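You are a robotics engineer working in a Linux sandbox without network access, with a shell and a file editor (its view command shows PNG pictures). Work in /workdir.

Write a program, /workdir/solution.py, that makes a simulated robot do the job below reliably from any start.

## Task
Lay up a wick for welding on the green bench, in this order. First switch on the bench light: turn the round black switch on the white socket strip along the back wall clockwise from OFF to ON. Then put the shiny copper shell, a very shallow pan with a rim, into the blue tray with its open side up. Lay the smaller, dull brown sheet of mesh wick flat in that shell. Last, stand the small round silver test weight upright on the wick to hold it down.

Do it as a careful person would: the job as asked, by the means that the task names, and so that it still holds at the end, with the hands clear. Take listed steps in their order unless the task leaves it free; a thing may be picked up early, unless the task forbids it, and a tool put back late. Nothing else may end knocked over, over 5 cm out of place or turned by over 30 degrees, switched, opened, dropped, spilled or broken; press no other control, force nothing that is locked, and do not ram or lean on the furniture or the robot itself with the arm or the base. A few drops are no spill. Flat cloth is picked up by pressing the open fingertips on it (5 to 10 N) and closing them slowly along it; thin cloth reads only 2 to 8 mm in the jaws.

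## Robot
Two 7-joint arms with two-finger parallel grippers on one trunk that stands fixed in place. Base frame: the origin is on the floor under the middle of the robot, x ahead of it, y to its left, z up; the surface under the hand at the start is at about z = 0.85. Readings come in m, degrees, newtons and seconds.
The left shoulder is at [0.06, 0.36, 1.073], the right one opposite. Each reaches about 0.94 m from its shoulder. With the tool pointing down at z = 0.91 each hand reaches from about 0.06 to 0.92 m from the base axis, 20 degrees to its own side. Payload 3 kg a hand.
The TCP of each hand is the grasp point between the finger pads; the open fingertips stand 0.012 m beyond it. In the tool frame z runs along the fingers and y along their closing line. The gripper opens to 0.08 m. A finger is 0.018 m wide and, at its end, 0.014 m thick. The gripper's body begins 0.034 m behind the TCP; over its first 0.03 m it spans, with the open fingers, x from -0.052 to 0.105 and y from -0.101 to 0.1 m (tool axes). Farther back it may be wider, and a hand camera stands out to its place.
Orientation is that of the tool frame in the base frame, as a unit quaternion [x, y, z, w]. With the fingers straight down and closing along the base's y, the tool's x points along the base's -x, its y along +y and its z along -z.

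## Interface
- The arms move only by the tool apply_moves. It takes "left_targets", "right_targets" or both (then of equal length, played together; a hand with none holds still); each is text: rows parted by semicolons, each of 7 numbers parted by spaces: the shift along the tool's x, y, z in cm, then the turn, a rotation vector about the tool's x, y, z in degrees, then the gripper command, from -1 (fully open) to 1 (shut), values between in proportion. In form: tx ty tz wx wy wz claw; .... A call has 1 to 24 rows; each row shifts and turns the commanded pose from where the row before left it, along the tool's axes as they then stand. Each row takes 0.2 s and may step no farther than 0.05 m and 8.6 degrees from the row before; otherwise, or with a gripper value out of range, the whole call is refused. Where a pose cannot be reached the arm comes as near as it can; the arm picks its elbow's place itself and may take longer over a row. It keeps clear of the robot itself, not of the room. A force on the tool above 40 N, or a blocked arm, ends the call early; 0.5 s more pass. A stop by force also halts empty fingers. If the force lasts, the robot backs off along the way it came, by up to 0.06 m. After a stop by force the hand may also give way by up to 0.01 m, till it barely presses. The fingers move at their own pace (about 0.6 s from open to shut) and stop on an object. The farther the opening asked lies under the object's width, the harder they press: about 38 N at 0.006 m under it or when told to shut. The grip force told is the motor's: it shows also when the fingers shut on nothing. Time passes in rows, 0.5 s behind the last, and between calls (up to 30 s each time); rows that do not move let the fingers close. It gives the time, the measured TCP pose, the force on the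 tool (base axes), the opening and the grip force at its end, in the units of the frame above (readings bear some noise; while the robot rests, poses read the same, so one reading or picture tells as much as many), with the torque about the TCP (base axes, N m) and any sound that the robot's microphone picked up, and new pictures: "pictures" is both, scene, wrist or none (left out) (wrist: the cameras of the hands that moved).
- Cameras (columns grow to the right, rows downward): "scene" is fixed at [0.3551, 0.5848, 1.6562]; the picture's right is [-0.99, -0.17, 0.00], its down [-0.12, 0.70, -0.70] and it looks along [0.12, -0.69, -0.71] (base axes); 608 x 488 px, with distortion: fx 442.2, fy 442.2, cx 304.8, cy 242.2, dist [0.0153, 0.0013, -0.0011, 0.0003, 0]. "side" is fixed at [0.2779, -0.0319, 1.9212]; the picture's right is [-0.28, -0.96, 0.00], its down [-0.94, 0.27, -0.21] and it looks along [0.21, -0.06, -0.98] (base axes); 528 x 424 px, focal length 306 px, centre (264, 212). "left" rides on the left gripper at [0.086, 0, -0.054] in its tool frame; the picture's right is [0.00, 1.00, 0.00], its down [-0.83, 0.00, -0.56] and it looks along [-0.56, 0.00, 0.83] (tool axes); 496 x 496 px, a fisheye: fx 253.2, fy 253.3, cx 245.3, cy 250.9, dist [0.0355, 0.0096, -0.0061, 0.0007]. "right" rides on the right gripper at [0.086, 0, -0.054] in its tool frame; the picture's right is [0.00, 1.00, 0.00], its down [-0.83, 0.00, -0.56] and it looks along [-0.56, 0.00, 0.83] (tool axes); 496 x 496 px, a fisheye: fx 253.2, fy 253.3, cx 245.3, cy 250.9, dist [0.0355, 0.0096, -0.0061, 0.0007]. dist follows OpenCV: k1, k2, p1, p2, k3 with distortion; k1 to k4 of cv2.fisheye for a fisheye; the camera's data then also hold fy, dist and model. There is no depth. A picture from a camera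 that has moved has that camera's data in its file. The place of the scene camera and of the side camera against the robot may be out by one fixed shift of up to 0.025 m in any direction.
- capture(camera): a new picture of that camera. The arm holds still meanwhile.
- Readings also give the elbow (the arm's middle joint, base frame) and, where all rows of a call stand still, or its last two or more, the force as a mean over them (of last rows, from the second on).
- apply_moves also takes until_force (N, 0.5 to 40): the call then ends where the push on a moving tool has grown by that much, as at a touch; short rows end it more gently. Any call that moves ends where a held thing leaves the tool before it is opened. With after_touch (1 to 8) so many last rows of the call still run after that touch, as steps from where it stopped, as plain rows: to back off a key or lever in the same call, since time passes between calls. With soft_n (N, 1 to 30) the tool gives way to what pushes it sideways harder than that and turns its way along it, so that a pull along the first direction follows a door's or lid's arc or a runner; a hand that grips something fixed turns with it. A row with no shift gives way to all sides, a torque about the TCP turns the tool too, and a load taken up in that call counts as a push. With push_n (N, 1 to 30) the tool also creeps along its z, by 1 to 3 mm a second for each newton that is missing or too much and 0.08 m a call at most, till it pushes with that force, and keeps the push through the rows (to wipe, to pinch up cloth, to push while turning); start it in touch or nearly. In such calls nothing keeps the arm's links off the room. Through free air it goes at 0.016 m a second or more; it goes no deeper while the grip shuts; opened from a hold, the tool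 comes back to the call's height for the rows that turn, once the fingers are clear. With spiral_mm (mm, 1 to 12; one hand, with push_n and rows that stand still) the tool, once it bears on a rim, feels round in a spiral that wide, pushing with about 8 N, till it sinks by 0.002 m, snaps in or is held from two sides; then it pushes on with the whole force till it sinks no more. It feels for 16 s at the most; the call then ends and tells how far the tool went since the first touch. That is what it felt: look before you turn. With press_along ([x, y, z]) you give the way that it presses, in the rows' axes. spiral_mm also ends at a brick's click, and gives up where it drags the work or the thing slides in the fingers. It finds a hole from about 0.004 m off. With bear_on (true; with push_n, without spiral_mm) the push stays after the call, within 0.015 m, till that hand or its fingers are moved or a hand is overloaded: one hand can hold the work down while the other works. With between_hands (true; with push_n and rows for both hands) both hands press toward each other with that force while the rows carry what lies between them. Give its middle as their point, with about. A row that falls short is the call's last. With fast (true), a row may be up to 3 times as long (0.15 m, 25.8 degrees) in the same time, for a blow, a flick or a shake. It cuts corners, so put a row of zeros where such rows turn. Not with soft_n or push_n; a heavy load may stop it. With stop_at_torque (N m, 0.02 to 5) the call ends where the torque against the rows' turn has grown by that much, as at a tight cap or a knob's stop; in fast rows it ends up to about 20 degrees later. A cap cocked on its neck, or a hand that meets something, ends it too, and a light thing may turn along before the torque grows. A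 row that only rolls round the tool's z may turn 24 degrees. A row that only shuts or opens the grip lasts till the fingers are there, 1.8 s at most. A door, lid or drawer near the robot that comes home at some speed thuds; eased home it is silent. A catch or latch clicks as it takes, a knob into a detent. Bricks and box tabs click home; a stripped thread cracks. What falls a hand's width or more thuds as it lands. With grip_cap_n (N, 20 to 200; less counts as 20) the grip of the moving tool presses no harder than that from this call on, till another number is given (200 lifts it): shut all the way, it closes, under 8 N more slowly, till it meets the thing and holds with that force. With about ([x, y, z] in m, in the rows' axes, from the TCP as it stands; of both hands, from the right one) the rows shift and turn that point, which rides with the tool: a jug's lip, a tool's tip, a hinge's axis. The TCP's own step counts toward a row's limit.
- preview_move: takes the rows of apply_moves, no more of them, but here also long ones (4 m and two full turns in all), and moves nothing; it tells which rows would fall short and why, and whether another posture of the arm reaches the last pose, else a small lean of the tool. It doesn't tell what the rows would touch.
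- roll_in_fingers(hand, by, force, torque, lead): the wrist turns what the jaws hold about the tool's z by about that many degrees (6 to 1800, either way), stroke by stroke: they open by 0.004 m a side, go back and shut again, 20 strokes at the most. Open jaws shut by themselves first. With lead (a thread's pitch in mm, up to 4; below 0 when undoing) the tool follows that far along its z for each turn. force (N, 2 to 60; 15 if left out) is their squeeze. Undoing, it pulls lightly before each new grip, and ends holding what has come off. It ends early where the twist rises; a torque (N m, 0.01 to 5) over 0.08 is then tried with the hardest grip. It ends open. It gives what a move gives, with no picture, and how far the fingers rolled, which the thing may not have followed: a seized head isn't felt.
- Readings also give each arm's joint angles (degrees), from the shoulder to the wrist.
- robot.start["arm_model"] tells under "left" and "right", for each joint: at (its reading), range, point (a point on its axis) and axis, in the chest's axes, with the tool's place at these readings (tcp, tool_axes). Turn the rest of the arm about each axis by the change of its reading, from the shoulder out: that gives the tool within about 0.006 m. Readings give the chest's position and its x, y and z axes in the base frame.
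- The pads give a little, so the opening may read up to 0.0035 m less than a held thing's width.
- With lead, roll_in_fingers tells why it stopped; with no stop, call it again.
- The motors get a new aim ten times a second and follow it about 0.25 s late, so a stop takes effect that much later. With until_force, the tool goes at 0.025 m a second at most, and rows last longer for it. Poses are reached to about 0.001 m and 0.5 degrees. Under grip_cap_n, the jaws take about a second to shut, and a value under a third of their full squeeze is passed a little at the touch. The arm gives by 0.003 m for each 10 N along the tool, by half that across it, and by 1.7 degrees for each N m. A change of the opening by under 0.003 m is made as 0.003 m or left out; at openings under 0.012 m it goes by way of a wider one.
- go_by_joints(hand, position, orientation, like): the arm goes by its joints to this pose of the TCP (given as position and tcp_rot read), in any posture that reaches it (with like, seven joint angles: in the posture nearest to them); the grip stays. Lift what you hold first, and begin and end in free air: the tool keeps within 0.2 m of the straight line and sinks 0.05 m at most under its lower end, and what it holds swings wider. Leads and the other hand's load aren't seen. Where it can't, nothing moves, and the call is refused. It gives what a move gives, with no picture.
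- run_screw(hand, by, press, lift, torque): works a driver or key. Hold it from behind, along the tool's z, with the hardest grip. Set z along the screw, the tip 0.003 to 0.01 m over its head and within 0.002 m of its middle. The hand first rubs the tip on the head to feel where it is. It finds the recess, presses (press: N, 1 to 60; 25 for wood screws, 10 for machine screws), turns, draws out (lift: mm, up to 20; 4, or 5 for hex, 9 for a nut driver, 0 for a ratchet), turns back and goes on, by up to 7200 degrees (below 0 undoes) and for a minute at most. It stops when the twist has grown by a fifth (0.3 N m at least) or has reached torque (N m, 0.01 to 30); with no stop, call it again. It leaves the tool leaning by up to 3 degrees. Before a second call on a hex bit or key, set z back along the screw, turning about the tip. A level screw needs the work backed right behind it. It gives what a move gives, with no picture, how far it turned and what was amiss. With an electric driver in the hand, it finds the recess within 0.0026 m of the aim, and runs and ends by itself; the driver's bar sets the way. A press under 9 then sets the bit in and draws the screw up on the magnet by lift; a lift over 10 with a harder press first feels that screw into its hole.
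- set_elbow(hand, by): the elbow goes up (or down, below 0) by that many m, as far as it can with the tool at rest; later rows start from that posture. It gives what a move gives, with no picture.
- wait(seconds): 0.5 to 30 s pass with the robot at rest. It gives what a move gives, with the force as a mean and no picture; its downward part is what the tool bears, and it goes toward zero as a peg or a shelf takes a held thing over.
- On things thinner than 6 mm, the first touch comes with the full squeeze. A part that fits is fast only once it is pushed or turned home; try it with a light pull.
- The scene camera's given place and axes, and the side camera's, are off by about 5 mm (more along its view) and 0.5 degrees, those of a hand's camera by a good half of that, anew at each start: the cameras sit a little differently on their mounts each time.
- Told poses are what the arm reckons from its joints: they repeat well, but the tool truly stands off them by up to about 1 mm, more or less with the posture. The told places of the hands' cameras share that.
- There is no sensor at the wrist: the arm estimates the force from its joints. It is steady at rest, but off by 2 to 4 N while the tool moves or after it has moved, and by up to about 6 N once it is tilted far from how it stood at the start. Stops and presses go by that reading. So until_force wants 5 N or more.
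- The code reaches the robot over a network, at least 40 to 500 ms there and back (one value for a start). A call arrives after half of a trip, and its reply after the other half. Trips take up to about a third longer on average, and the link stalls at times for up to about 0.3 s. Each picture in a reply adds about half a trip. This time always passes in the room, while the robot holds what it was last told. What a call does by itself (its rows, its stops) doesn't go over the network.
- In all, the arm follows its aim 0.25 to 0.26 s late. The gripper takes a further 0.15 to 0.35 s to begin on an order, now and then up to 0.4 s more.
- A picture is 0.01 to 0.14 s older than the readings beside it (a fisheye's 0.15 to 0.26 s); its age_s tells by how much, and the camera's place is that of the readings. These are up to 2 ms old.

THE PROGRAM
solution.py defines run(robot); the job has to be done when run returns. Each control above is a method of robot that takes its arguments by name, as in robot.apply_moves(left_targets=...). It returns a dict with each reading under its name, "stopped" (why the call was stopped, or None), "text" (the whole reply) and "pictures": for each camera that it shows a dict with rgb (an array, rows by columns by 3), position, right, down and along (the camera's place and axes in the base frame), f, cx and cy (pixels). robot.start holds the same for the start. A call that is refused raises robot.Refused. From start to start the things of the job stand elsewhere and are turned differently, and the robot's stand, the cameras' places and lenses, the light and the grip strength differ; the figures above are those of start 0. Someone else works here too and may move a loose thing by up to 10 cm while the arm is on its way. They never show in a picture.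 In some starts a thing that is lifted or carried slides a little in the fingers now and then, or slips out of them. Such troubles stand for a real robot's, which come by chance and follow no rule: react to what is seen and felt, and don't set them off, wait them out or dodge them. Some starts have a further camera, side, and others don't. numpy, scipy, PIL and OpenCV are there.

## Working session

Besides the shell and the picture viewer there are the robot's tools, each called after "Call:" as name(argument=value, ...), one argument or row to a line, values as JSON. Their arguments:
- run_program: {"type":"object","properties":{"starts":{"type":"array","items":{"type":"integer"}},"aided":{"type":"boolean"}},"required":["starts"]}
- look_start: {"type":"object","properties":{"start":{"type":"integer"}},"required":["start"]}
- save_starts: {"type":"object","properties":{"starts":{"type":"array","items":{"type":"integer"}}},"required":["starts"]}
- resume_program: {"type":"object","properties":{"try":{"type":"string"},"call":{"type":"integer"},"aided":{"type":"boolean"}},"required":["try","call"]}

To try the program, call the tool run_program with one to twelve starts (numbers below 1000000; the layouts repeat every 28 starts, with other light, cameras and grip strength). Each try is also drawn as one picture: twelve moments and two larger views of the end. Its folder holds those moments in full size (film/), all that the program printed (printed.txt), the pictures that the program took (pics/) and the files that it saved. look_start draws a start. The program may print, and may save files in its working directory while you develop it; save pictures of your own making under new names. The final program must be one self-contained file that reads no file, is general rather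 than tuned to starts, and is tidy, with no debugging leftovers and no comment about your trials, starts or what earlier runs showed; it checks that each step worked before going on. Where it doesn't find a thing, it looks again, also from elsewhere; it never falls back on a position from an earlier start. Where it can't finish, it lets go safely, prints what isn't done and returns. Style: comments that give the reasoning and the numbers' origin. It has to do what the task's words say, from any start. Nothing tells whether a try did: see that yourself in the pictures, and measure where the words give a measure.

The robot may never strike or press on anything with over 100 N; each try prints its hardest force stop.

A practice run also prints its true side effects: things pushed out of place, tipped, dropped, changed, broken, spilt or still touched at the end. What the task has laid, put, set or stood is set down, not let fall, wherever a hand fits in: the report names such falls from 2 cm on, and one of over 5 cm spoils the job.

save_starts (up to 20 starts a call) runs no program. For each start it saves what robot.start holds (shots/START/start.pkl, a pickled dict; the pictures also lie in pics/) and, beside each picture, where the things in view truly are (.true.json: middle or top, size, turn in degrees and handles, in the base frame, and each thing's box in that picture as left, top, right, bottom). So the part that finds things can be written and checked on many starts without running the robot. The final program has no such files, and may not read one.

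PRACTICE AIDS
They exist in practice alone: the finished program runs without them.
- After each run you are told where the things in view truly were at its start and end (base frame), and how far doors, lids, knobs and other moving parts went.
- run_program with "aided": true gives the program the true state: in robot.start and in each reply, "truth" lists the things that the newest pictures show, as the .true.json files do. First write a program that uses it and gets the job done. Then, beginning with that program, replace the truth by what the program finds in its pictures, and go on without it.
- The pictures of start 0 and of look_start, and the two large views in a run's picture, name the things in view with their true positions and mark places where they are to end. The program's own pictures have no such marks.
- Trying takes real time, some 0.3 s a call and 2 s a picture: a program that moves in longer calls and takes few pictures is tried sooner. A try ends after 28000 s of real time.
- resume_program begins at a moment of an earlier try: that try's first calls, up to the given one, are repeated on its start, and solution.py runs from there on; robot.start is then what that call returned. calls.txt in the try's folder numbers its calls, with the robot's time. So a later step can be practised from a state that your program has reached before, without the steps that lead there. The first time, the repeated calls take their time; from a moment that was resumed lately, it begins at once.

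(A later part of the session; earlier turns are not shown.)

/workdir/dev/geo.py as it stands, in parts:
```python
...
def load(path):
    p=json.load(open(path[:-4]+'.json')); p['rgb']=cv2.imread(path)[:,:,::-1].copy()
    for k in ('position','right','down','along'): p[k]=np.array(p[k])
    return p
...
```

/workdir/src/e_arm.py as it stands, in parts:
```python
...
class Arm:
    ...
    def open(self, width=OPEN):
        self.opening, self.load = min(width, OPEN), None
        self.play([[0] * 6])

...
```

Call:
run_program(
  starts=[19603,19606,19607,19609,19611,19612,19614,19615,19617,19618,19620,19621],
)

```text
start 19603: the program ran to its end; ended at 171 s after 94 calls; force stops 0; side effects: none; picture: runs/067_start19603/film.png
truly, at the start (base frame, m): wick bench light switch middle [0.929, 0.03, 1.05], turned to 0.0 degrees (shut 0.0, open 90.0); clean shell middle [0.272, -0.128, 0.852], turned -73.0 degrees; wick tray top [0.505, 0.053, 0.854], turned -169.0 degrees; mesh wick middle [0.398, 0.278, 0.851], turned -86.0 degrees; test weight middle [0.266, 0.095, 0.872], turned -140.0 degrees; spot welder lever middle [0.673, -0.451, 1.172], turned to -0.0 degrees (shut 0.0, open 75.0); spot welder ram middle [0.635, -0.4, 1.049], slid to -0.0 (shut 0.0, open 0.04); spot welder power switch middle [0.548, -0.17, 0.91], turned to 0.0 degrees (shut 0.0, open 90.0); wick tray middle [0.505, 0.053, 0.864], turned -169.0 degrees
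truly, at the end (base frame, m): wick bench light switch middle [0.929, 0.03, 1.05], turned to 90.0 degrees (shut 0.0, open 90.0); clean shell middle [0.483, 0.06, 0.856], turned -79.0 degrees; wick tray top [0.505, 0.053, 0.854], turned -169.0 degrees; mesh wick middle [0.482, 0.061, 0.858], turned -79.0 degrees; test weight middle [0.482, 0.061, 0.881], turned -146.0 degrees; wick tray middle [0.505, 0.053, 0.864], turned -169.0 degrees; spot welder power switch middle [0.548, -0.17, 0.91], turned to 0.0 degrees (shut 0.0, open 90.0); contact thermometer middle [0.375, 0.814, 0.862], turned 70.0 degrees
truly, parts that move: wick bench light switch turns from 0 (shut) to 90 (open) degrees: 0 at the start, 0 to 90 on the way, 90 at the end; spot welder lever turns from 0 (shut) to 75 (open) degrees: -0 at the start, -0 to -0 on the way, -0 at the end; spot welder ram slides from 0 (shut) to 40 (open) mm: -0 at the start, -0 to -0 on the way, -0 at the end; spot welder power switch turns from 0 (shut) to 90 (open) degrees: 0 at the start, 0 to 0 on the way, 0 at the end; wick bench shells drawer slides from 0 (shut) to 384 (open) mm: 0 at the start, 0 to 0 on the way, 0 at the end
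Done: the light switched on, the shell in the tray, the wick in the shell, the weight upright on the wick

start 19606: the program ran to its end; ended at 180 s after 100 calls; force stops 0; side effects: none; picture: runs/067_start19606/film.png
truly, at the start (base frame, m): wick bench light switch middle [0.929, -0.07, 1.05], turned to 0.0 degrees (shut 0.0, open 90.0); clean shell middle [0.413, -0.42, 0.852], turned -160.0 degrees; wick tray top [0.509, 0.025, 0.854], turned 2.0 degrees; mesh wick middle [0.424, -0.189, 0.851], turned -129.0 degrees; test weight middle [0.339, 0.199, 0.872], turned -168.0 degrees; spot welder power switch middle [0.548, -0.27, 0.91], turned to 0.0 degrees (shut 0.0, open 90.0); spot welder ram middle [0.635, -0.5, 1.049], slid to -0.0 (shut 0.0, open 0.04); spot welder lever middle [0.674, -0.551, 1.172], turned to -0.0 degrees (shut 0.0, open 75.0); powder can middle [0.764, -0.249, 1.574], turned -88.0 degrees; wick tray middle [0.509, 0.025, 0.864], turned 2.0 degrees
truly, at the end (base frame, m): wick bench light switch middle [0.929, -0.07, 1.05], turned to 90.0 degrees (shut 0.0, open 90.0); clean shell middle [0.509, 0.028, 0.856], turned -88.0 degrees; wick tray top [0.51, 0.025, 0.854], turned 2.0 degrees; mesh wick middle [0.508, 0.028, 0.858], turned -89.0 degrees; test weight middle [0.509, 0.03, 0.881], turned -167.0 degrees; wick tray middle [0.51, 0.025, 0.864], turned 2.0 degrees; spot welder power switch middle [0.548, -0.27, 0.91], turned to 0.0 degrees (shut 0.0, open 90.0); contact thermometer middle [0.375, 0.714, 0.862], turned 70.0 degrees
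truly, parts that move: wick bench light switch turns from 0 (shut) to 90 (open) degrees: 0 at the start, 0 to 90 on the way, 90 at the end; spot welder power switch turns from 0 (shut) to 90 (open) degrees: 0 at the start, 0 to 0 on the way, 0 at the end; spot welder ram slides from 0 (shut) to 40 (open) mm: -0 at the start, -0 to -0 on the way, -0 at the end; spot welder lever turns from 0 (shut) to 75 (open) degrees: -0 at the start, -0 to -0 on the way, -0 at the end; wick bench shells drawer slides from 0 (shut) to 384 (open) mm: 0 at the start, 0 to 0 on the way, 0 at the end; wick bench powder drawer slides from 0 (shut) to 384 (open) mm: 0 at the start, 0 to 0 on the way, 0 at the end
At the switch: a move of the right arm was refused: it found no way there; nothing moved
Done: the light switched on, the shell in the tray, the wick in the shell, the weight upright on the wick

start 19607: the program ran to its end; ended at 173 s after 91 calls; force stops 0; side effects: none; picture: runs/067_start19607/film.png
truly, at the start (base frame, m): wick bench light switch middle [0.979, -0.07, 1.05], turned to 0.0 degrees (shut 0.0, open 90.0); clean shell middle [0.337, -0.393, 0.852], turned -81.0 degrees; wick tray top [0.544, 0.139, 0.854], turned -148.0 degrees; mesh wick middle [0.432, -0.089, 0.851], turned 0.0 degrees; test weight middle [0.507, -0.038, 0.872], turned -17.0 degrees; spot welder lever middle [0.723, -0.551, 1.172], turned to -0.0 degrees (shut 0.0, open 75.0); spot welder ram middle [0.685, -0.5, 1.049], slid to -0.0 (shut 0.0, open 0.04); spot welder power switch middle [0.598, -0.27, 0.91], turned to 0.0 degrees (shut 0.0, open 90.0); wick tray middle [0.544, 0.139, 0.864], turned -148.0 degrees
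truly, at the end (base frame, m): wick bench light switch middle [0.979, -0.07, 1.05], turned to 90.0 degrees (shut 0.0, open 90.0); clean shell middle [0.542, 0.141, 0.856], turned -57.0 degrees; wick tray top [0.543, 0.138, 0.854], turned -148.0 degrees; mesh wick middle [0.542, 0.142, 0.858], turned -57.0 degrees; test weight middle [0.543, 0.14, 0.881], turned -15.0 degrees; wick tray middle [0.543, 0.138, 0.864], turned -148.0 degrees; spot welder ram middle [0.685, -0.5, 1.049], slid to -0.0 (shut 0.0, open 0.04); spot welder lever middle [0.723, -0.551, 1.172], turned to -0.0 degrees (shut 0.0, open 75.0); hand brush middle [0.34, -0.861, 0.889], turned 90.0 degrees; spot welder power switch middle [0.598, -0.27, 0.91], turned to 0.0 degrees (shut 0.0, open 90.0)
truly, parts that move: wick bench light switch turns from 0 (shut) to 90 (open) degrees: 0 at the start, 0 to 90 on the way, 90 at the end; spot welder lever turns from 0 (shut) to 75 (open) degrees: -0 at the start, -0 to -0 on the way, -0 at the end; spot welder ram slides from 0 (shut) to 40 (open) mm: -0 at the start, -0 to -0 on the way, -0 at the end; spot welder power switch turns from 0 (shut) to 90 (open) degrees: 0 at the start, 0 to 0 on the way, 0 at the end; wick bench shells drawer slides from 0 (shut) to 384 (open) mm: 0 at the start, 0 to 0 on the way, 0 at the end; wick bench powder drawer slides from 0 (shut) to 384 (open) mm: 0 at the start, 0 to 0 on the way, 0 at the end
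Done: the light switched on, the shell in the tray, the wick in the shell, the weight upright on the wick

start 19609: the program ran to its end; ended at 203 s after 116 calls; force stops 1, the hardest at 40 N; side effects: none; picture: runs/067_start19609/film.png
truly, at the start (base frame, m): wick bench light switch middle [0.929, -0.02, 1.05], turned to 0.0 degrees (shut 0.0, open 90.0); clean shell middle [0.402, -0.258, 0.852], turned 33.0 degrees; wick tray top [0.493, 0.143, 0.854], turned -71.0 degrees; mesh wick middle [0.343, -0.062, 0.851], turned -24.0 degrees; test weight middle [0.272, 0.122, 0.872], turned 145.0 degrees; spot welder ram middle [0.635, -0.45, 1.049], slid to -0.0 (shut 0.0, open 0.04); spot welder lever middle [0.674, -0.501, 1.172], turned to -0.0 degrees (shut 0.0, open 75.0); spot welder power switch middle [0.548, -0.22, 0.91], turned to 0.0 degrees (shut 0.0, open 90.0); powder can middle [0.764, -0.199, 1.574], turned -88.0 degrees; wick tray middle [0.493, 0.143, 0.864], turned -71.0 degrees; powder can middle [0.765, -0.319, 1.574], turned -92.0 degrees; mesh roll middle [0.759, 0.12, 1.6], turned -91.0 degrees; mesh roll middle [0.76, -0.091, 1.6], turned -87.0 degrees; powder can middle [0.764, -0.435, 1.574], turned -87.0 degrees
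truly, at the end (base frame, m): wick bench light switch middle [0.929, -0.02, 1.05], turned to 90.0 degrees (shut 0.0, open 90.0); clean shell middle [0.494, 0.144, 0.856], turned 19.0 degrees; wick tray top [0.493, 0.144, 0.854], turned -71.0 degrees; mesh wick middle [0.492, 0.144, 0.858], turned 19.0 degrees; test weight middle [0.495, 0.144, 0.881], turned 150.0 degrees; wick tray middle [0.493, 0.144, 0.864], turned -71.0 degrees; contact thermometer middle [0.375, 0.764, 0.862], turned 70.0 degrees
truly, parts that move: wick bench light switch turns from 0 (shut) to 90 (open) degrees: 0 at the start, 0 to 90 on the way, 90 at the end; spot welder ram slides from 0 (shut) to 40 (open) mm: -0 at the start, -0 to -0 on the way, -0 at the end; spot welder lever turns from 0 (shut) to 75 (open) degrees: -0 at the start, -0 to -0 on the way, -0 at the end; spot welder power switch turns from 0 (shut) to 90 (open) degrees: 0 at the start, 0 to 0 on the way, 0 at the end; wick bench shells drawer slides from 0 (shut) to 384 (open) mm: 0 at the start, 0 to 0 on the way, 0 at the end
With the wick: the wick slipped out of the fingers
Done: the light switched on, the shell in the tray, the wick in the shell, the weight upright on the wick

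start 19611: the program ran to its end; ended at 235 s after 104 calls; force stops 0; side effects: none; picture: runs/067_start19611/film.png
truly, at the start (base frame, m): wick bench light switch middle [0.929, -0.02, 1.05], turned to 0.0 degrees (shut 0.0, open 90.0); clean shell middle [0.445, -0.198, 0.852], turned -95.0 degrees; wick tray top [0.433, 0.182, 0.854], turned 29.0 degrees; mesh wick middle [0.266, -0.158, 0.851], turned 174.0 degrees; test weight middle [0.357, -0.026, 0.872], turned -123.0 degrees; spot welder lever middle [0.673, -0.501, 1.172], turned to -0.0 degrees (shut 0.0, open 75.0); spot welder ram middle [0.635, -0.45, 1.049], slid to -0.0 (shut 0.0, open 0.04); spot welder power switch middle [0.548, -0.22, 0.91], turned to 0.0 degrees (shut 0.0, open 90.0); wick tray middle [0.433, 0.182, 0.864], turned 29.0 degrees
truly, at the end (base frame, m): wick bench light switch middle [0.929, -0.02, 1.05], turned to 90.0 degrees (shut 0.0, open 90.0); clean shell middle [0.434, 0.181, 0.856], turned -61.0 degrees; wick tray top [0.434, 0.182, 0.854], turned 29.0 degrees; mesh wick middle [0.436, 0.18, 0.858], turned 119.0 degrees; test weight middle [0.435, 0.181, 0.881], turned -123.0 degrees; wick tray middle [0.434, 0.182, 0.864], turned 29.0 degrees; spot welder lever middle [0.673, -0.501, 1.172], turned to -0.0 degrees (shut 0.0, open 75.0); spot welder ram middle [0.635, -0.45, 1.049], slid to -0.0 (shut 0.0, open 0.04); hand brush middle [0.29, -0.811, 0.889], turned 90.0 degrees; spot welder power switch middle [0.548, -0.22, 0.91], turned to 0.0 degrees (shut 0.0, open 90.0); powder spoon middle [0.39, -0.73, 0.857], turned -10.0 degrees
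truly, parts that move: wick bench light switch turns from 0 (shut) to 90 (open) degrees: 0 at the start, 0 to 90 on the way, 90 at the end; spot welder lever turns from 0 (shut) to 75 (open) degrees: -0 at the start, -0 to -0 on the way, -0 at the end; spot welder ram slides from 0 (shut) to 40 (open) mm: -0 at the start, -0 to -0 on the way, -0 at the end; spot welder power switch turns from 0 (shut) to 90 (open) degrees: 0 at the start, 0 to 0 on the way, 0 at the end; wick bench shells drawer slides from 0 (shut) to 384 (open) mm: 0 at the start, 0 to 0 on the way, 0 at the end
Done: the light switched on, the shell in the tray, the wick in the shell, the weight upright on the wick

start 19612: the program ran to its end; ended at 422 s after 224 calls; force stops 0; side effects: none; picture: runs/067_start19612/film.png
truly, at the start (base frame, m): wick bench light switch middle [0.929, -0.02, 1.05], turned to 0.0 degrees (shut 0.0, open 90.0); clean shell middle [0.48, -0.335, 0.852], turned 21.0 degrees; wick tray top [0.459, 0.101, 0.854], turned 92.0 degrees; mesh wick middle [0.472, -0.077, 0.851], turned -110.0 degrees; test weight middle [0.302, 0.179, 0.872], turned -161.0 degrees; spot welder ram middle [0.635, -0.45, 1.049], slid to -0.0 (shut 0.0, open 0.04); spot welder lever middle [0.673, -0.501, 1.172], turned to -0.0 degrees (shut 0.0, open 75.0); spot welder power switch middle [0.548, -0.22, 0.91], turned to 0.0 degrees (shut 0.0, open 90.0); wick tray middle [0.459, 0.101, 0.864], turned 92.0 degrees
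truly, at the end (base frame, m): wick bench light switch middle [0.929, -0.02, 1.05], turned to 89.5 degrees (shut 0.0, open 90.0); clean shell middle [0.475, 0.151, 0.856], turned 2.0 degrees; wick tray top [0.459, 0.101, 0.854], turned 92.0 degrees; mesh wick middle [0.476, 0.151, 0.858], turned -178.0 degrees; test weight middle [0.476, 0.15, 0.881], turned -164.0 degrees; wick tray middle [0.459, 0.101, 0.864], turned 92.0 degrees; contact thermometer middle [0.375, 0.764, 0.862], turned 70.0 degrees
truly, parts that move: wick bench light switch turns from 0 (shut) to 90 (open) degrees: 0 at the start, 0 to 90 on the way, 89.5 at the end; spot welder ram slides from 0 (shut) to 40 (open) mm: -0 at the start, -0 to -0 on the way, -0 at the end; spot welder lever turns from 0 (shut) to 75 (open) degrees: -0 at the start, -0 to -0 on the way, -0 at the end; spot welder power switch turns from 0 (shut) to 90 (open) degrees: 0 at the start, 0 to 0 on the way, 0 at the end; wick bench shells drawer slides from 0 (shut) to 384 (open) mm: 0 at the start, 0 to 0 on the way, 0 at the end; wick bench powder drawer slides from 0 (shut) to 384 (open) mm: 0 at the start, 0 to 0 on the way, 0 at the end
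With the wick: the wick slipped out of the fingers
With the wick: the wick slipped out of the fingers
With the weight: the weight slipped out of the fingers
Done: the light switched on, the shell in the tray, the wick in the shell, the weight upright on the wick

start 19614: the program ran to its end; ended at 172 s after 91 calls; force stops 0; side effects: none; picture: runs/067_start19614/film.png
truly, at the start (base frame, m): wick bench light switch middle [0.929, -0.07, 1.05], turned to 0.0 degrees (shut 0.0, open 90.0); clean shell middle [0.463, -0.381, 0.852], turned 10.0 degrees; wick tray top [0.465, 0.123, 0.854], turned -106.0 degrees; mesh wick middle [0.285, -0.134, 0.851], turned 90.0 degrees; test weight middle [0.434, -0.07, 0.872], turned 177.0 degrees; spot welder lever middle [0.673, -0.551, 1.172], turned to -0.0 degrees (shut 0.0, open 75.0); spot welder ram middle [0.635, -0.5, 1.049], slid to -0.0 (shut 0.0, open 0.04); spot welder power switch middle [0.548, -0.27, 0.91], turned to 0.0 degrees (shut 0.0, open 90.0); mesh roll middle [0.76, -0.034, 1.6], turned -90.0 degrees; wick tray middle [0.465, 0.123, 0.864], turned -106.0 degrees; mesh roll middle [0.76, -0.142, 1.6], turned -87.0 degrees
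truly, at the end (base frame, m): wick bench light switch middle [0.929, -0.07, 1.05], turned to 90.0 degrees (shut 0.0, open 90.0); clean shell middle [0.465, 0.121, 0.856], turned -16.0 degrees; wick tray top [0.465, 0.122, 0.854], turned -106.0 degrees; mesh wick middle [0.465, 0.119, 0.858], turned 163.0 degrees; test weight middle [0.464, 0.121, 0.881], turned 176.0 degrees; wick tray middle [0.465, 0.122, 0.864], turned -106.0 degrees; spot welder lever middle [0.673, -0.551, 1.172], turned to -0.0 degrees (shut 0.0, open 75.0); spot welder ram middle [0.635, -0.5, 1.049], slid to -0.0 (shut 0.0, open 0.04); spot welder power switch middle [0.548, -0.27, 0.91], turned to 0.0 degrees (shut 0.0, open 90.0); hand brush middle [0.29, -0.861, 0.889], turned 90.0 degrees; powder spoon middle [0.39, -0.78, 0.857], turned -10.0 degrees
truly, parts that move: wick bench light switch turns from 0 (shut) to 90 (open) degrees: 0 at the start, 0 to 90 on the way, 90 at the end; spot welder lever turns from 0 (shut) to 75 (open) degrees: -0 at the start, -0 to -0 on the way, -0 at the end; spot welder ram slides from 0 (shut) to 40 (open) mm: -0 at the start, -0 to -0 on the way, -0 at the end; spot welder power switch turns from 0 (shut) to 90 (open) degrees: 0 at the start, 0 to 0 on the way, 0 at the end
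Done: the light switched on, the shell in the tray, the wick in the shell, the weight upright on the wick

start 19615: the program ran to its end; ended at 191 s after 94 calls; force stops 0; side effects: none; picture: runs/067_start19615/film.png
truly, at the start (base frame, m): wick bench light switch middle [0.929, -0.02, 1.05], turned to 0.0 degrees (shut 0.0, open 90.0); clean shell middle [0.277, -0.155, 0.852], turned 100.0 degrees; wick tray top [0.487, 0.16, 0.854], turned 167.0 degrees; mesh wick middle [0.329, -0.054, 0.851], turned 44.0 degrees; test weight middle [0.323, 0.024, 0.872], turned 168.0 degrees; spot welder lever middle [0.673, -0.501, 1.172], turned to -0.0 degrees (shut 0.0, open 75.0); spot welder ram middle [0.635, -0.45, 1.049], slid to -0.0 (shut 0.0, open 0.04); spot welder power switch middle [0.548, -0.22, 0.91], turned to 0.0 degrees (shut 0.0, open 90.0); wick tray middle [0.487, 0.16, 0.864], turned 167.0 degrees; mesh roll middle [0.76, -0.092, 1.6], turned -87.0 degrees
truly, at the end (base frame, m): wick bench light switch middle [0.929, -0.02, 1.05], turned to 90.0 degrees (shut 0.0, open 90.0); clean shell middle [0.488, 0.16, 0.856], turned 77.0 degrees; wick tray top [0.487, 0.16, 0.854], turned 167.0 degrees; mesh wick middle [0.488, 0.158, 0.858], turned 76.0 degrees; test weight middle [0.488, 0.16, 0.881], turned 169.0 degrees; wick tray middle [0.487, 0.16, 0.864], turned 167.0 degrees; spot welder lever middle [0.673, -0.501, 1.172], turned to -0.0 degrees (shut 0.0, open 75.0); spot welder ram middle [0.635, -0.45, 1.049], slid to -0.0 (shut 0.0, open 0.04); spot welder power switch middle [0.548, -0.22, 0.91], turned to 0.0 degrees (shut 0.0, open 90.0); hand brush middle [0.29, -0.811, 0.889], turned 90.0 degrees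; powder spoon middle [0.39, -0.73, 0.857], turned -10.0 degrees
truly, parts that move: wick bench light switch turns from 0 (shut) to 90 (open) degrees: 0 at the start, 0 to 90 on the way, 90 at the end; spot welder lever turns from 0 (shut) to 75 (open) degrees: -0 at the start, -0 to -0 on the way, -0 at the end; spot welder ram slides from 0 (shut) to 40 (open) mm: -0 at the start, -0 to -0 on the way, -0 at the end; spot welder power switch turns from 0 (shut) to 90 (open) degrees: 0 at the start, 0 to 0 on the way, 0 at the end
Done: the light switched on, the shell in the tray, the wick in the shell, the weight upright on the wick

start 19617: the program ran to its end; ended at 193 s after 100 calls; force stops 0; side effects: none; picture: runs/067_start19617/film.png
truly, at the start (base frame, m): wick bench light switch middle [0.929, -0.02, 1.05], turned to 0.0 degrees (shut 0.0, open 90.0); clean shell middle [0.423, -0.336, 0.852], turned -178.0 degrees; wick tray top [0.454, 0.216, 0.854], turned -168.0 degrees; mesh wick middle [0.366, -0.106, 0.851], turned -7.0 degrees; test weight middle [0.242, -0.04, 0.872], turned 173.0 degrees; spot welder lever middle [0.673, -0.501, 1.172], turned to -0.0 degrees (shut 0.0, open 75.0); spot welder ram middle [0.635, -0.45, 1.049], slid to -0.0 (shut 0.0, open 0.04); spot welder power switch middle [0.548, -0.22, 0.91], turned to 0.0 degrees (shut 0.0, open 90.0); wick tray middle [0.454, 0.216, 0.864], turned -168.0 degrees
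truly, at the end (base frame, m): wick bench light switch middle [0.929, -0.02, 1.05], turned to 90.0 degrees (shut 0.0, open 90.0); clean shell middle [0.454, 0.217, 0.856], turned -167.0 degrees; wick tray top [0.454, 0.217, 0.854], turned -168.0 degrees; mesh wick middle [0.455, 0.217, 0.858], turned 13.0 degrees; test weight middle [0.454, 0.219, 0.881], turned 171.0 degrees; wick tray middle [0.454, 0.217, 0.864], turned -168.0 degrees; spot welder lever middle [0.673, -0.501, 1.172], turned to -0.0 degrees (shut 0.0, open 75.0); spot welder ram middle [0.635, -0.45, 1.049], slid to -0.0 (shut 0.0, open 0.04); hand brush middle [0.29, -0.811, 0.889], turned 90.0 degrees; powder spoon middle [0.39, -0.73, 0.857], turned -10.0 degrees; spot welder power switch middle [0.548, -0.22, 0.91], turned to 0.0 degrees (shut 0.0, open 90.0)
truly, parts that move: wick bench light switch turns from 0 (shut) to 90 (open) degrees: 0 at the start, 0 to 90 on the way, 90 at the end; spot welder lever turns from 0 (shut) to 75 (open) degrees: -0 at the start, -0 to -0 on the way, -0 at the end; spot welder ram slides from 0 (shut) to 40 (open) mm: -0 at the start, -0 to -0 on the way, -0 at the end; spot welder power switch turns from 0 (shut) to 90 (open) degrees: 0 at the start, 0 to 0 on the way, 0 at the end; wick bench shells drawer slides from 0 (shut) to 384 (open) mm: 0 at the start, 0 to 0 on the way, 0 at the end
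Done: the light switched on, the shell in the tray, the wick in the shell, the weight upright on the wick

start 19618: the program ran to its end; ended at 187 s after 94 calls; force stops 0; side effects: clean shell was let fall 3 cm into its place; picture: runs/067_start19618/film.png
truly, at the start (base frame, m): wick bench light switch middle [0.929, -0.07, 1.05], turned to 0.0 degrees (shut 0.0, open 90.0); clean shell middle [0.342, -0.387, 0.852], turned -129.0 degrees; wick tray top [0.469, 0.029, 0.854], turned 115.0 degrees; mesh wick middle [0.357, -0.218, 0.851], turned -98.0 degrees; test weight middle [0.304, 0.139, 0.872], turned 173.0 degrees; spot welder power switch middle [0.548, -0.27, 0.91], turned to 0.0 degrees (shut 0.0, open 90.0); spot welder ram middle [0.635, -0.5, 1.049], slid to -0.0 (shut 0.0, open 0.04); spot welder lever middle [0.673, -0.551, 1.172], turned to -0.0 degrees (shut 0.0, open 75.0); wick tray middle [0.469, 0.029, 0.864], turned 115.0 degrees
truly, at the end (base frame, m): wick bench light switch middle [0.929, -0.07, 1.05], turned to 90.0 degrees (shut 0.0, open 90.0); clean shell middle [0.469, 0.03, 0.856], turned -155.0 degrees; wick tray top [0.469, 0.029, 0.854], turned 115.0 degrees; mesh wick middle [0.47, 0.029, 0.858], turned -154.0 degrees; test weight middle [0.468, 0.03, 0.881], turned 168.0 degrees; wick tray middle [0.469, 0.029, 0.864], turned 115.0 degrees; contact thermometer middle [0.375, 0.714, 0.862], turned 70.0 degrees; spot welder power switch middle [0.548, -0.27, 0.91], turned to 0.0 degrees (shut 0.0, open 90.0)
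truly, parts that move: wick bench light switch turns from 0 (shut) to 90 (open) degrees: 0 at the start, 0 to 90 on the way, 90 at the end; spot welder power switch turns from 0 (shut) to 90 (open) degrees: 0 at the start, 0 to 0 on the way, 0 at the end; spot welder ram slides from 0 (shut) to 40 (open) mm: -0 at the start, -0 to -0 on the way, -0 at the end; spot welder lever turns from 0 (shut) to 75 (open) degrees: -0 at the start, -0 to -0 on the way, -0 at the end; wick bench shells drawer slides from 0 (shut) to 384 (open) mm: 0 at the start, 0 to 0 on the way, 0 at the end; wick bench powder drawer slides from 0 (shut) to 384 (open) mm: 0 at the start, 0 to 0 on the way, 0 at the end
With the shell: the shell slipped out of the fingers
Done: the light switched on, the shell in the tray, the wick in the shell, the weight upright on the wick

start 19620: the program ran to its end; ended at 193 s after 96 calls; force stops 0; side effects: none; picture: runs/067_start19620/film.png
truly, at the start (base frame, m): wick bench light switch middle [0.929, -0.07, 1.05], turned to 0.0 degrees (shut 0.0, open 90.0); clean shell middle [0.343, -0.42, 0.852], turned 67.0 degrees; wick tray top [0.5, -0.049, 0.855], turned -80.0 degrees; mesh wick middle [0.324, -0.175, 0.851], turned 134.0 degrees; test weight middle [0.391, 0.186, 0.872], turned 91.0 degrees; spot welder lever middle [0.674, -0.551, 1.172], turned to -0.0 degrees (shut 0.0, open 75.0); spot welder ram middle [0.635, -0.5, 1.049], slid to -0.0 (shut 0.0, open 0.04); spot welder power switch middle [0.548, -0.27, 0.91], turned to 0.0 degrees (shut 0.0, open 90.0); powder can middle [0.764, -0.249, 1.574], turned -88.0 degrees
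truly, at the end (base frame, m): wick bench light switch middle [0.929, -0.07, 1.05], turned to 90.0 degrees (shut 0.0, open 90.0); clean shell middle [0.485, -0.031, 0.856], turned 10.0 degrees; wick tray top [0.5, -0.05, 0.855], turned -80.0 degrees; mesh wick middle [0.485, -0.032, 0.859], turned -170.0 degrees; test weight middle [0.486, -0.032, 0.881], turned 85.0 degrees; wick tray middle [0.5, -0.05, 0.865], turned -80.0 degrees; spot welder power switch middle [0.548, -0.27, 0.91], turned to 0.0 degrees (shut 0.0, open 90.0); spot welder lever middle [0.674, -0.551, 1.172], turned to -0.0 degrees (shut 0.0, open 75.0); spot welder ram middle [0.635, -0.5, 1.049], slid to -0.0 (shut 0.0, open 0.04); hand brush middle [0.29, -0.861, 0.889], turned 90.0 degrees; powder spoon middle [0.39, -0.78, 0.857], turned -10.0 degrees
truly, parts that move: wick bench light switch turns from 0 (shut) to 90 (open) degrees: 0 at the start, 0 to 90 on the way, 90 at the end; spot welder lever turns from 0 (shut) to 75 (open) degrees: -0 at the start, -0 to -0 on the way, -0 at the end; spot welder ram slides from 0 (shut) to 40 (open) mm: -0 at the start, -0 to -0 on the way, -0 at the end; spot welder power switch turns from 0 (shut) to 90 (open) degrees: 0 at the start, 0 to 0 on the way, 0 at the end
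Done: the light switched on, the shell in the tray, the wick in the shell, the weight upright on the wick

start 19621: the program ran to its end; ended at 396 s after 201 calls; force stops 0; side effects: none; picture: runs/067_start19621/film.png
truly, at the start (base frame, m): wick bench light switch middle [0.979, -0.07, 1.05], turned to 0.0 degrees (shut 0.0, open 90.0); clean shell middle [0.517, -0.286, 0.852], turned -127.0 degrees; wick tray top [0.481, -0.06, 0.854], turned 83.0 degrees; mesh wick middle [0.313, -0.05, 0.851], turned -61.0 degrees; test weight middle [0.324, 0.075, 0.872], turned 168.0 degrees; spot welder ram middle [0.685, -0.5, 1.049], slid to -0.0 (shut 0.0, open 0.04); spot welder lever middle [0.723, -0.551, 1.172], turned to -0.0 degrees (shut 0.0, open 75.0); spot welder power switch middle [0.598, -0.27, 0.91], turned to 0.0 degrees (shut 0.0, open 90.0); wick tray middle [0.481, -0.06, 0.864], turned 83.0 degrees
truly, at the end (base frame, m): wick bench light switch middle [0.979, -0.07, 1.05], turned to 90.0 degrees (shut 0.0, open 90.0); clean shell middle [0.529, -0.061, 0.856], turned 173.0 degrees; wick tray top [0.529, -0.062, 0.854], turned 82.0 degrees; mesh wick middle [0.529, -0.061, 0.858], turned -4.0 degrees; test weight middle [0.53, -0.061, 0.881], turned 161.0 degrees; wick tray middle [0.529, -0.062, 0.864], turned 82.0 degrees; spot welder power switch middle [0.598, -0.27, 0.91], turned to 0.0 degrees (shut 0.0, open 90.0); contact thermometer middle [0.425, 0.714, 0.862], turned 70.0 degrees
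truly, parts that move: wick bench light switch turns from 0 (shut) to 90 (open) degrees: 0 at the start, 0 to 90 on the way, 90 at the end; spot welder ram slides from 0 (shut) to 40 (open) mm: -0 at the start, -0 to -0 on the way, -0 at the end; spot welder lever turns from 0 (shut) to 75 (open) degrees: -0 at the start, -0 to -0 on the way, -0 at the end; spot welder power switch turns from 0 (shut) to 90 (open) degrees: 0 at the start, 0 to 0 on the way, 0 at the end; wick bench shells drawer slides from 0 (shut) to 384 (open) mm: 0 at the start, 0 to 0 on the way, 0 at the end; wick bench powder drawer slides from 0 (shut) to 384 (open) mm: 0 at the start, 0 to 0 on the way, 0 at the end
With the wick: the wick slipped out of the fingers
With the wick: the wick slipped out of the fingers
Done: the light switched on, the shell in the tray, the wick in the shell, the weight upright on the wick
```

View /workdir/runs/067_start19621/film.png

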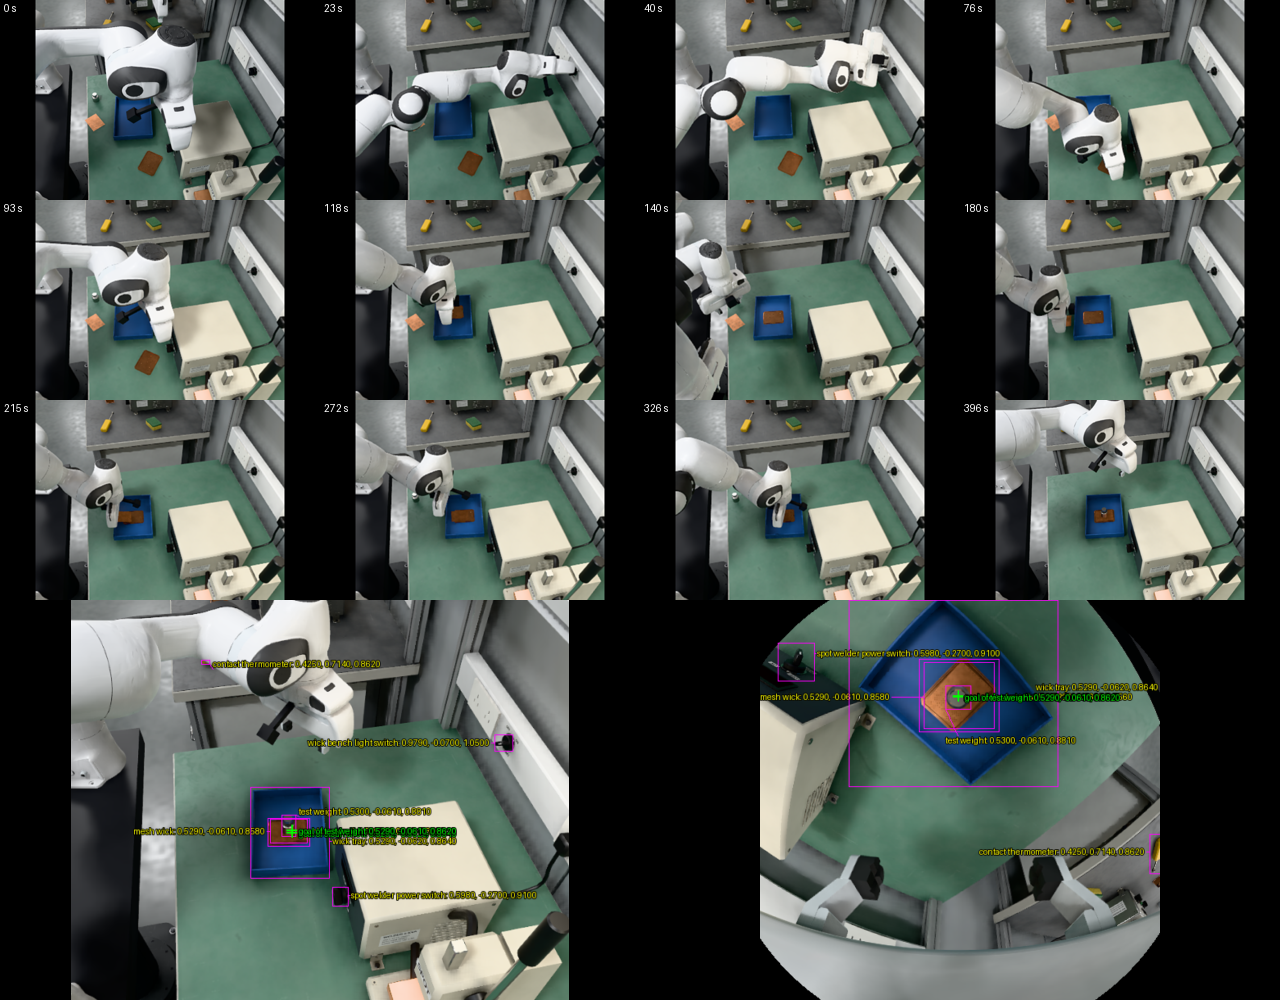

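```bash
cd /workdir && ls runs/067_start19621/film | tr '\n' ' '; ls runs/067_start19621/pics | grep png | tr '\n' ' '
```

```text
00_0s.png 01_23s.png 02_40s.png 03_76s.png 04_93s.png 05_118s.png 06_140s.png 07_180s.png 08_215s.png 09_272s.png 10_326s.png 11_396s.png 000_left.png 000_right.png 000_scene.png 000_side.png 002_left.png 005_right.png 009_right.png 011_right.png 013_right.png 030_right.png 035_right.png 038_left.png 045_right.png 048_right.png 054_right.png 060_right.png 064_right.png 067_right.png 071_right.png 078_right.png 085_right.png 092_left.png 095_left.png 097_left.png 100_left.png 110_left.png 116_right.png 118_right.png 121_right.png 123_right.png 133_right.png 140_right.png 144_right.png 151_right.png 154_right.png 157_right.png 162_right.png 166_right.png 168_right.png 174_right.png 177_right.png 179_right.png 185_right.png 188_right.png 191_right.png 196_right.png 199_right.png 202_right.png 207_right.png 210_right.png 213_right.png 218_right.png 224_right.png 226_right.png 231_right.png 238_right.png 
```

```bash
cd /workdir && python3 -c "
from PIL import Image, ImageDraw
import json
N=(144,151,154,157,162,166,168,174,177,179,185,188)
W=Image.new('RGB',(372*4,372*3))
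for i,n in enumerate(N):
    m=Image.open(f'runs/067_start19621/pics/{n:03d}_right.png').resize((372,372)); j=json.load(open(f'runs/067_start19621/pics/{n:03d}_right.json'))
    ImageDraw.Draw(m).text((4,4),f'{n} {j[\"position\"]}',fill='yellow'); W.paste(m,(372*(i%4),372*(i//4)))
W.save('dev/m_19621.png')
"; sed -n 104,150p runs/067_start19621/calls.txt | awk '{printf "%s:%s ",$1,$2}'
```

```text
104:194.0 105:194.9 106:196.6 107:197.4 108:202.9 109:203.7 110:208.4 111:210.6 112:212.5 113:213.4 114:215.5 115:216.9 116:217.7 117:223.2 118:226.5 119:228.1 120:229.0 121:230.7 122:231.6 123:237.5 124:239.3 125:240.1 126:244.3 127:245.2 128:246.9 129:248.6 130:249.6 131:251.4 132:252.2 133:257.7 134:259.5 135:260.3 136:264.7 137:265.5 138:267.3 139:268.9 140:269.9 141:271.9 142:272.7 143:278.2 144:280.0 145:280.8 146:285.6 147:286.4 148:288.1 149:289.8 150:290.8 
```

View /workdir/dev/m_19621.png

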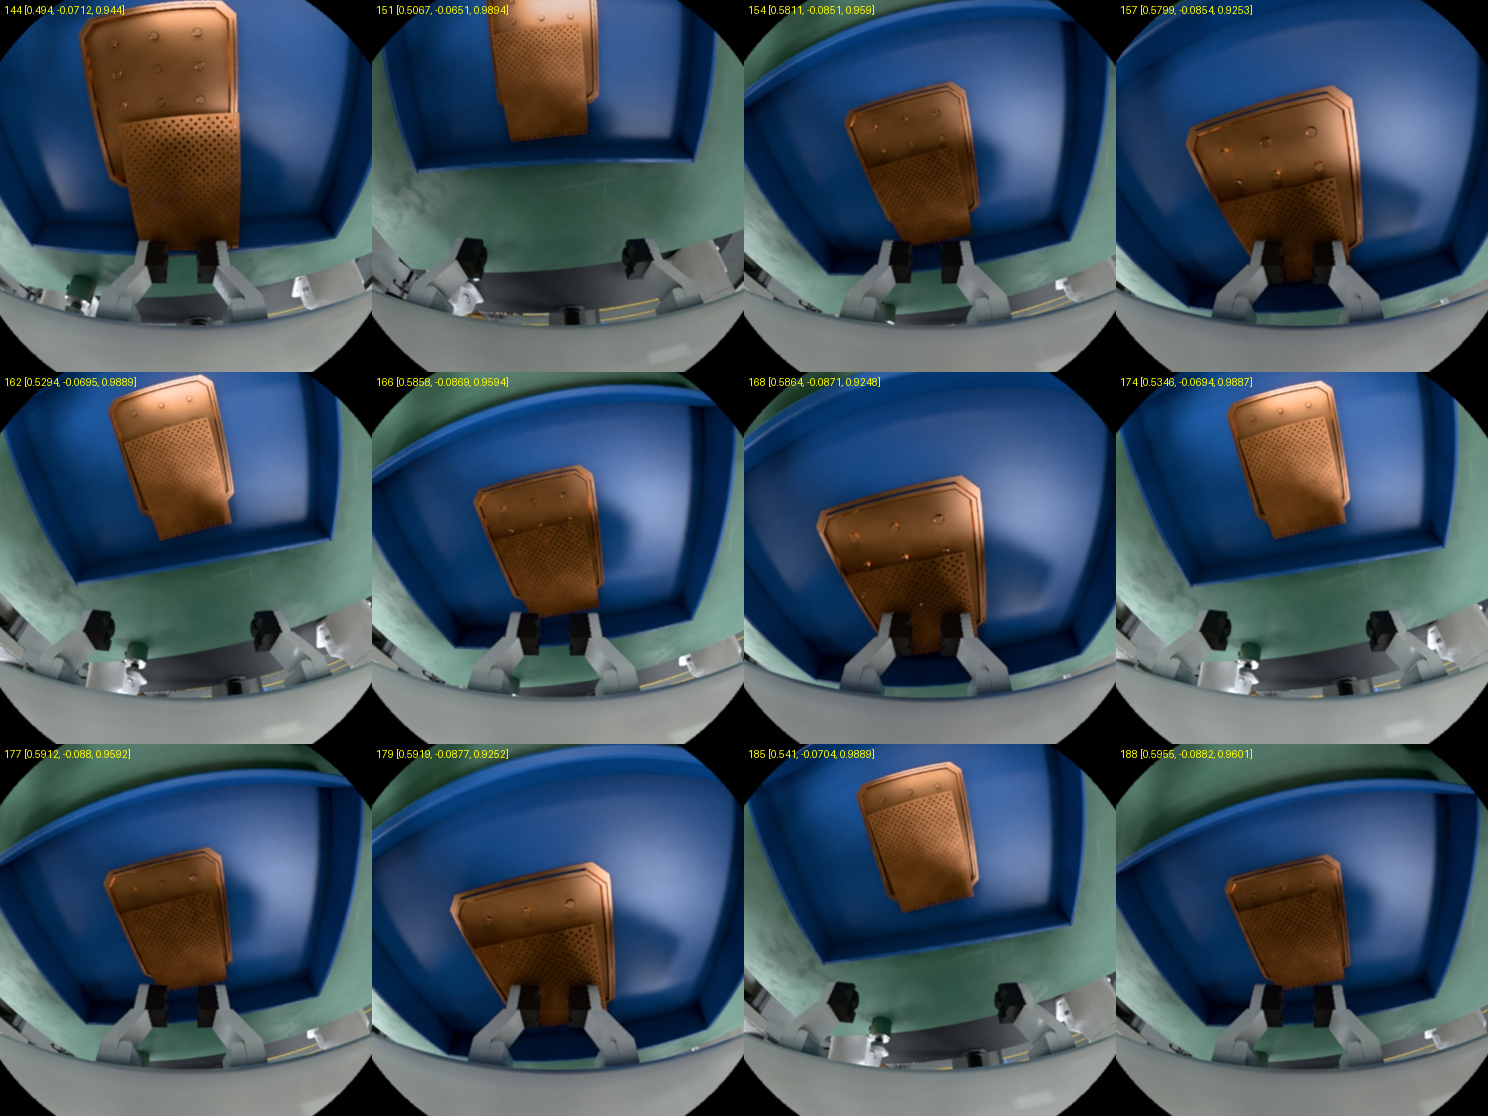

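```bash
cd /workdir && cat src/g_bench.py
```

```text
# ---------------------------------------------------------------------------------------------- the bench

# The spot welder is a fixture of the bench, so it is located from the light switch. Its parts as boxes:
# name, x from, x to, y from, y to (all from the switch's foot), height above the bench.
WELDER = [("box", -0.381, -0.138, -0.311, -0.089, 0.157), ("power knob", -0.410, -0.380, -0.220, -0.180, 0.080),
          ("feet", -0.381, -0.138, -0.335, -0.062, 0.005), ("base plate", -0.390, -0.140, -0.520, -0.340, 0.050),
          ("head", -0.340, -0.140, -0.500, -0.380, 0.280), ("lever", -0.290, -0.230, -0.510, -0.460, 0.450)]
# The mat, also from the switch: its front and left edge, and as far to the right and back as the hands work.
MAT_LOW, MAT_HIGH = np.array([-0.704, -0.60]), np.array([-0.22, 0.314])
ROOMY = 0.012  # more room than this is worth no detour
CARRY = BENCH + TRAY.height + 0.012  # a load's underside just clears the tray's rim, so that a slip is a short fall


def hand_points(width, load=None):
    """Points on the underside of the gripper and its load, in tool axes, with the jaws at `width`."""
    profile = np.array([(0, TIP), (0.014, TIP), (0.016, -0.008), (0.040, -0.032)])  # outwards and up along a finger
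    profile = np.vstack([np.linspace(a, b, 6) for a, b in zip(profile, profile[1:])])
    fingers = [(x, side * (width / 2 + out), z) for x in (-0.010, 0.010) for side in (-1, 1) for out, z in profile]
    body = [(x, y, -0.034) for x in np.linspace(-0.03, 0.03, 5) for y in np.linspace(-0.101, 0.101, 15)]
    camera = [(x, y, -0.034) for x in (-0.052, 0.045, 0.06, 0.075, 0.09, 0.105) for y in (-0.02, 0, 0.02)]
    return np.array([*fingers, *body, *camera, *(load.outline() @ stance(0) if load else [])])


class Bench:
    """What stands where on the bench, as last seen."""

    def __init__(self, switch):
        self.low, self.high = switch[:2] + MAT_LOW, switch[:2] + MAT_HIGH
        self.welder = [Thing(name, "", x1 - x0, y1 - y0, height,
                             place=np.array([switch[0] + (x0 + x1) / 2, switch[1] + (y0 + y1) / 2, BENCH]))
                       for name, x0, x1, y0, y1, height in WELDER]
        self.things = {}

    def on_mat(self, points, from_welder=0.012):
        inside = np.all((self.low < points[..., :2]) & (points[..., :2] < self.high), axis=-1)
        return inside & np.all([part.outside(points) > from_welder for part in self.welder], axis=0)

    def obstacles(self, *ignored):
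        """Everything but the named things, with the tray as its four walls."""
        found = self.welder + [thing for name, thing in self.things.items() if name not in (*ignored, "tray")]
        tray = self.things["tray"]
        for side in (-1, 1):
            to_end, to_side, _ = (tray.axes * side * (np.array([tray.length, tray.width, 0]) - TRAY_WALL) / 2).T
            found += [replace(tray, length=TRAY_WALL, place=tray.place + to_end),
                      replace(tray, width=TRAY_WALL, place=tray.place + to_side)]
        return found

    def room(self, poses, points, *ignored):
        """The room that tool points have in each of these poses."""
        poses = np.atleast_2d(poses)
        cloud = poses[:, None, :3] + points @ (turn("z", poses[:, 3]) @ stance(0)).transpose(0, 2, 1)
        # The welder is known to a few millimetres only, and its knob must not be brushed.
        return np.min([thing.distance(cloud).min(axis=1) - 0.005 * (thing in self.welder)
                       for thing in self.obstacles(*ignored)], axis=0)

    def ground(self, thing):
        """The height of what a thing would lie on at its place."""
        tray, shell = self.things.get("tray"), self.things.get("shell")
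        if tray is None or thing.name == "tray" or tray.outside(thing.place) > 0:
            return BENCH
        if shell is None or thing.name == "shell" or shell.outside(thing.place) > 0:
            return TRAY_FLOOR
        return TRAY_FLOOR + (STACK if thing.name == "weight" else SHELL.height)

    def note(self, thing):
        """Takes down a thing's new pose. The shell takes the wick along, once that lies in it."""
        shell, wick = self.things.get("shell"), self.things.get("wick")
        laden = thing.name == "shell" and shell and wick and self.in_place(WICK)
        self.things[thing.name] = replace(thing, place=np.append(thing.place[:2], self.ground(thing)))
        if laden:
            turned = wrap(thing.yaw - shell.yaw, 180)
            place = thing.place + turn("z", turned) @ (wick.place - shell.place)
            self.note(replace(wick, place=place, yaw=wick.yaw + turned))

    def in_place(self, kind):
        """Whether a thing, as last seen, is where the job wants it."""
        wall = TRAY_WALL / 2 if self.plates_overlap() else TRAY_WALL  # under the wick, the shell may touch the wall
        bases = {SHELL: ("tray", wall), WICK: ("shell", SHELL_RIM + 0.0005), WEIGHT: ("wick", 0.005)}
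        thing, (below, margin) = self.things[kind.name], bases[kind]
        return self.things[below].outside(thing.outline()).max() < -margin and not thing.toppled

    def in_tray(self, thing):
        return self.things["tray"].outside(thing.place) < -TRAY_WALL / 2

    def plates_overlap(self):
        """Whether the wick lies on the shell, by more than could be an error of the pictures."""
        return self.things["shell"].outside(self.things["wick"].outline()).min() < -0.008

    def gaps(self, plate, inside):
        """How far a plate is from the inside or the outside of the tray's wall, and from each other thing."""
        outline = plate.outline()
        others = self.welder + [thing for name, thing in self.things.items() if name not in (plate.name, "tray")]
        depth = self.things["tray"].outside(outline)
        to_wall = -TRAY_WALL - depth.max() if inside else depth.min()
        return np.array([to_wall, *(other.outside(outline).min() for other in others)])

    def leans(self, thing):
        """Whether a plate reaches over one of the tray's walls."""
        depth = self.things["tray"].outside(thing.outline())
        return depth.min() < 0 and depth.max() > -TRAY_WALL

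    def find(self, view, kind, near=None, foot=BENCH):
        """Searches a view for a thing. Gives it, or None, and its score.

        The search covers the whole mat, or 12 cm round `near`: more than anyone moves a thing.
        """
        def search(low, high, foot):
            if kind is WEIGHT:
                return search_weight(view, low, high, foot, lambda points: self.on_mat(points, 0.028), self.on_mat)
            return search_outline(view, kind, low, high, foot, self.on_mat)

        thing, score = search(self.low, self.high, foot) if near is None else search(near - 0.12, near + 0.12, foot)
        if self.ground(thing) != foot:
            thing, score = search(thing.place - 0.02, thing.place + 0.02, self.ground(thing))
        if kind is WEIGHT:  # a weak find from afar gets a closer look
            return (thing if score > (0.4 if near is None else 0.5) else None), score
        thing, sides = fit_outline(view, thing, 0.018 if kind is TRAY else 0.006)
        # A wick's outline fits two sides of the shell, so a true find needs a third.
        seen = score > 0.68 and np.sort(sides)[1] > 0.3
        # The tray is often partly out of view, and the shell in it partly under the wick. For these, two sides at
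        # a corner will do, if they run much as before.
        partly = kind is TRAY or kind is SHELL and foot > BENCH and score > 0.6 and view.shows(thing)
        if partly and near is not None and min(sides[:2].max(), sides[2:].max()) > 0.4:
            seen |= abs(wrap(thing.yaw - self.things[kind.name].yaw, 180)) < 20
        return (thing if seen else None), score

    def update(self, view, kind):
        """Looks for a known thing about where it was. Tells whether it was seen."""
        place = self.things[kind.name].place
        thing, _ = self.find(view, kind, place, place[2])
        if thing:
            self.note(thing)
        return thing is not None

    def confirm(self, view, kind):
        """Measures a thing anew where only part of it may show well. Tells whether it is still there."""
        known, slack = self.things[kind.name], 0.012 if kind is TRAY else 0.006
        if kind is WEIGHT:
            def near(points):
                return apart(points[..., :2], known.place[:2]) < slack

            thing, score = search_weight(view, known.place, known.place, known.place[2], near, self.on_mat)
            seen = score > 0.3
        else:
            thing, sides = fit_outline(view, known, slack)
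            seen = sides[:2].max() > 0.25 and sides[2:].max() > 0.1 and apart(thing.place, known.place) < slack
        if seen and not (known.toppled or thing.toppled):  # its outline is good only from straight above
            self.note(thing)
        return seen

    def update_on_shell(self, view):
        """Looks for the wick on the shell, from close by. Tells whether it is there."""
        shell = self.things["shell"]
        if apart(view.origin, shell.place) > 0.21 or not view.shows(shell):  # a pixel there is 0.8 mm
            return False
        if view.share("copper", 0.2 * shell.place + 0.8 * shell.outline()) < 0.3:  # the shell itself has gone
            return False
        view.hide(self.things["weight"])
        wick, excess = search_on_shell(view, shell)
        seen = excess > 0.04 or not shows_pillars(view, shell)
        if seen:
            self.note(wick)
        return seen

    def update_leaning(self, view, kind):
        """Looks for a plate that has come to lie on the tray's wall, where its outline fits only roughly."""
        tray, other = self.things["tray"], self.things["wick" if kind is SHELL else "shell"]
        thing, score = search_outline(view, kind, tray.place - 0.17, tray.place + 0.17, BENCH + TRAY.height / 2,
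                                      lambda points: (abs(tray.outside(points)) < 0.05) & (other.outside(points) > 0))
        seen = score > 0.4 and self.leans(thing)
        if seen:
            self.note(thing)
        return seen

    def spot(self, view, kind):
        """Looks for a thing that has been handled, and so may lie anyhow. Tells whether it was seen."""
        if self.update(view, kind):
            return True
        stacked = kind is WICK and self.update_on_shell(view)
        if kind is WEIGHT or stacked and not self.leans(self.things["wick"]):
            return stacked
        return self.update_leaning(view, kind) or stacked

    def route(self, arm, start, end, load):
        """Level poses that take a load from `start` to `end`: clear of everything, and over as little as may be."""
        stops = [start[:3], end[:3], *plan_grid(self.low + 0.03, self.high, 0.05, start[2]).reshape(-1, 3)]
        stops.sort(key=lambda stop: apart(stop, start[:3]) + apart(stop, end[:3]))
        points, below = hand_points(load.span, load), self.obstacles(load.name, "shell")
        tray, ways = self.things["tray"], []
        headings = (start[3], end[3]), (end[3], end[3]), (start[3], start[3])
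        for (first, last), stop in itertools.product(headings, stops):  # it turns at the stop, or else at either end
            corners = np.array([start, [*start[:3], first], [*stop, first], [*stop, last], [*end[:3], last], end])
            if not all(arm.can_take(corner) for corner in corners[1:-1]):
                continue
            poses = np.vstack([np.linspace(a, b, 2 + int(np.linalg.norm((b - a) / [0.016, 0.016, 1, 8])))
                               for a, b in zip(corners, corners[1:])])
            room = self.room(poses, points, load.name)
            over = sum(np.sum(thing.outside(poses[:, :3]) < load.length / 2) for thing in below)
            askew = np.sum((tray.outside(poses[:, :3]) < 0) & (abs(poses[:, 3] - end[3]) > 5))
            # What slips over the tray's wall is the hardest to get back, and next what lands in it askew.
            if room.min() > min(0.002, room[0] - 0.001):
                ways.append((len(poses) + 3 * over + askew + 1000 * np.maximum(ROOMY - room, 0).sum(), corners))
            if len(ways) == 25:
                break
        if not ways:
            raise Trouble("no clear way across the bench")
        return min(ways, key=lambda way: way[0])[1]
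```

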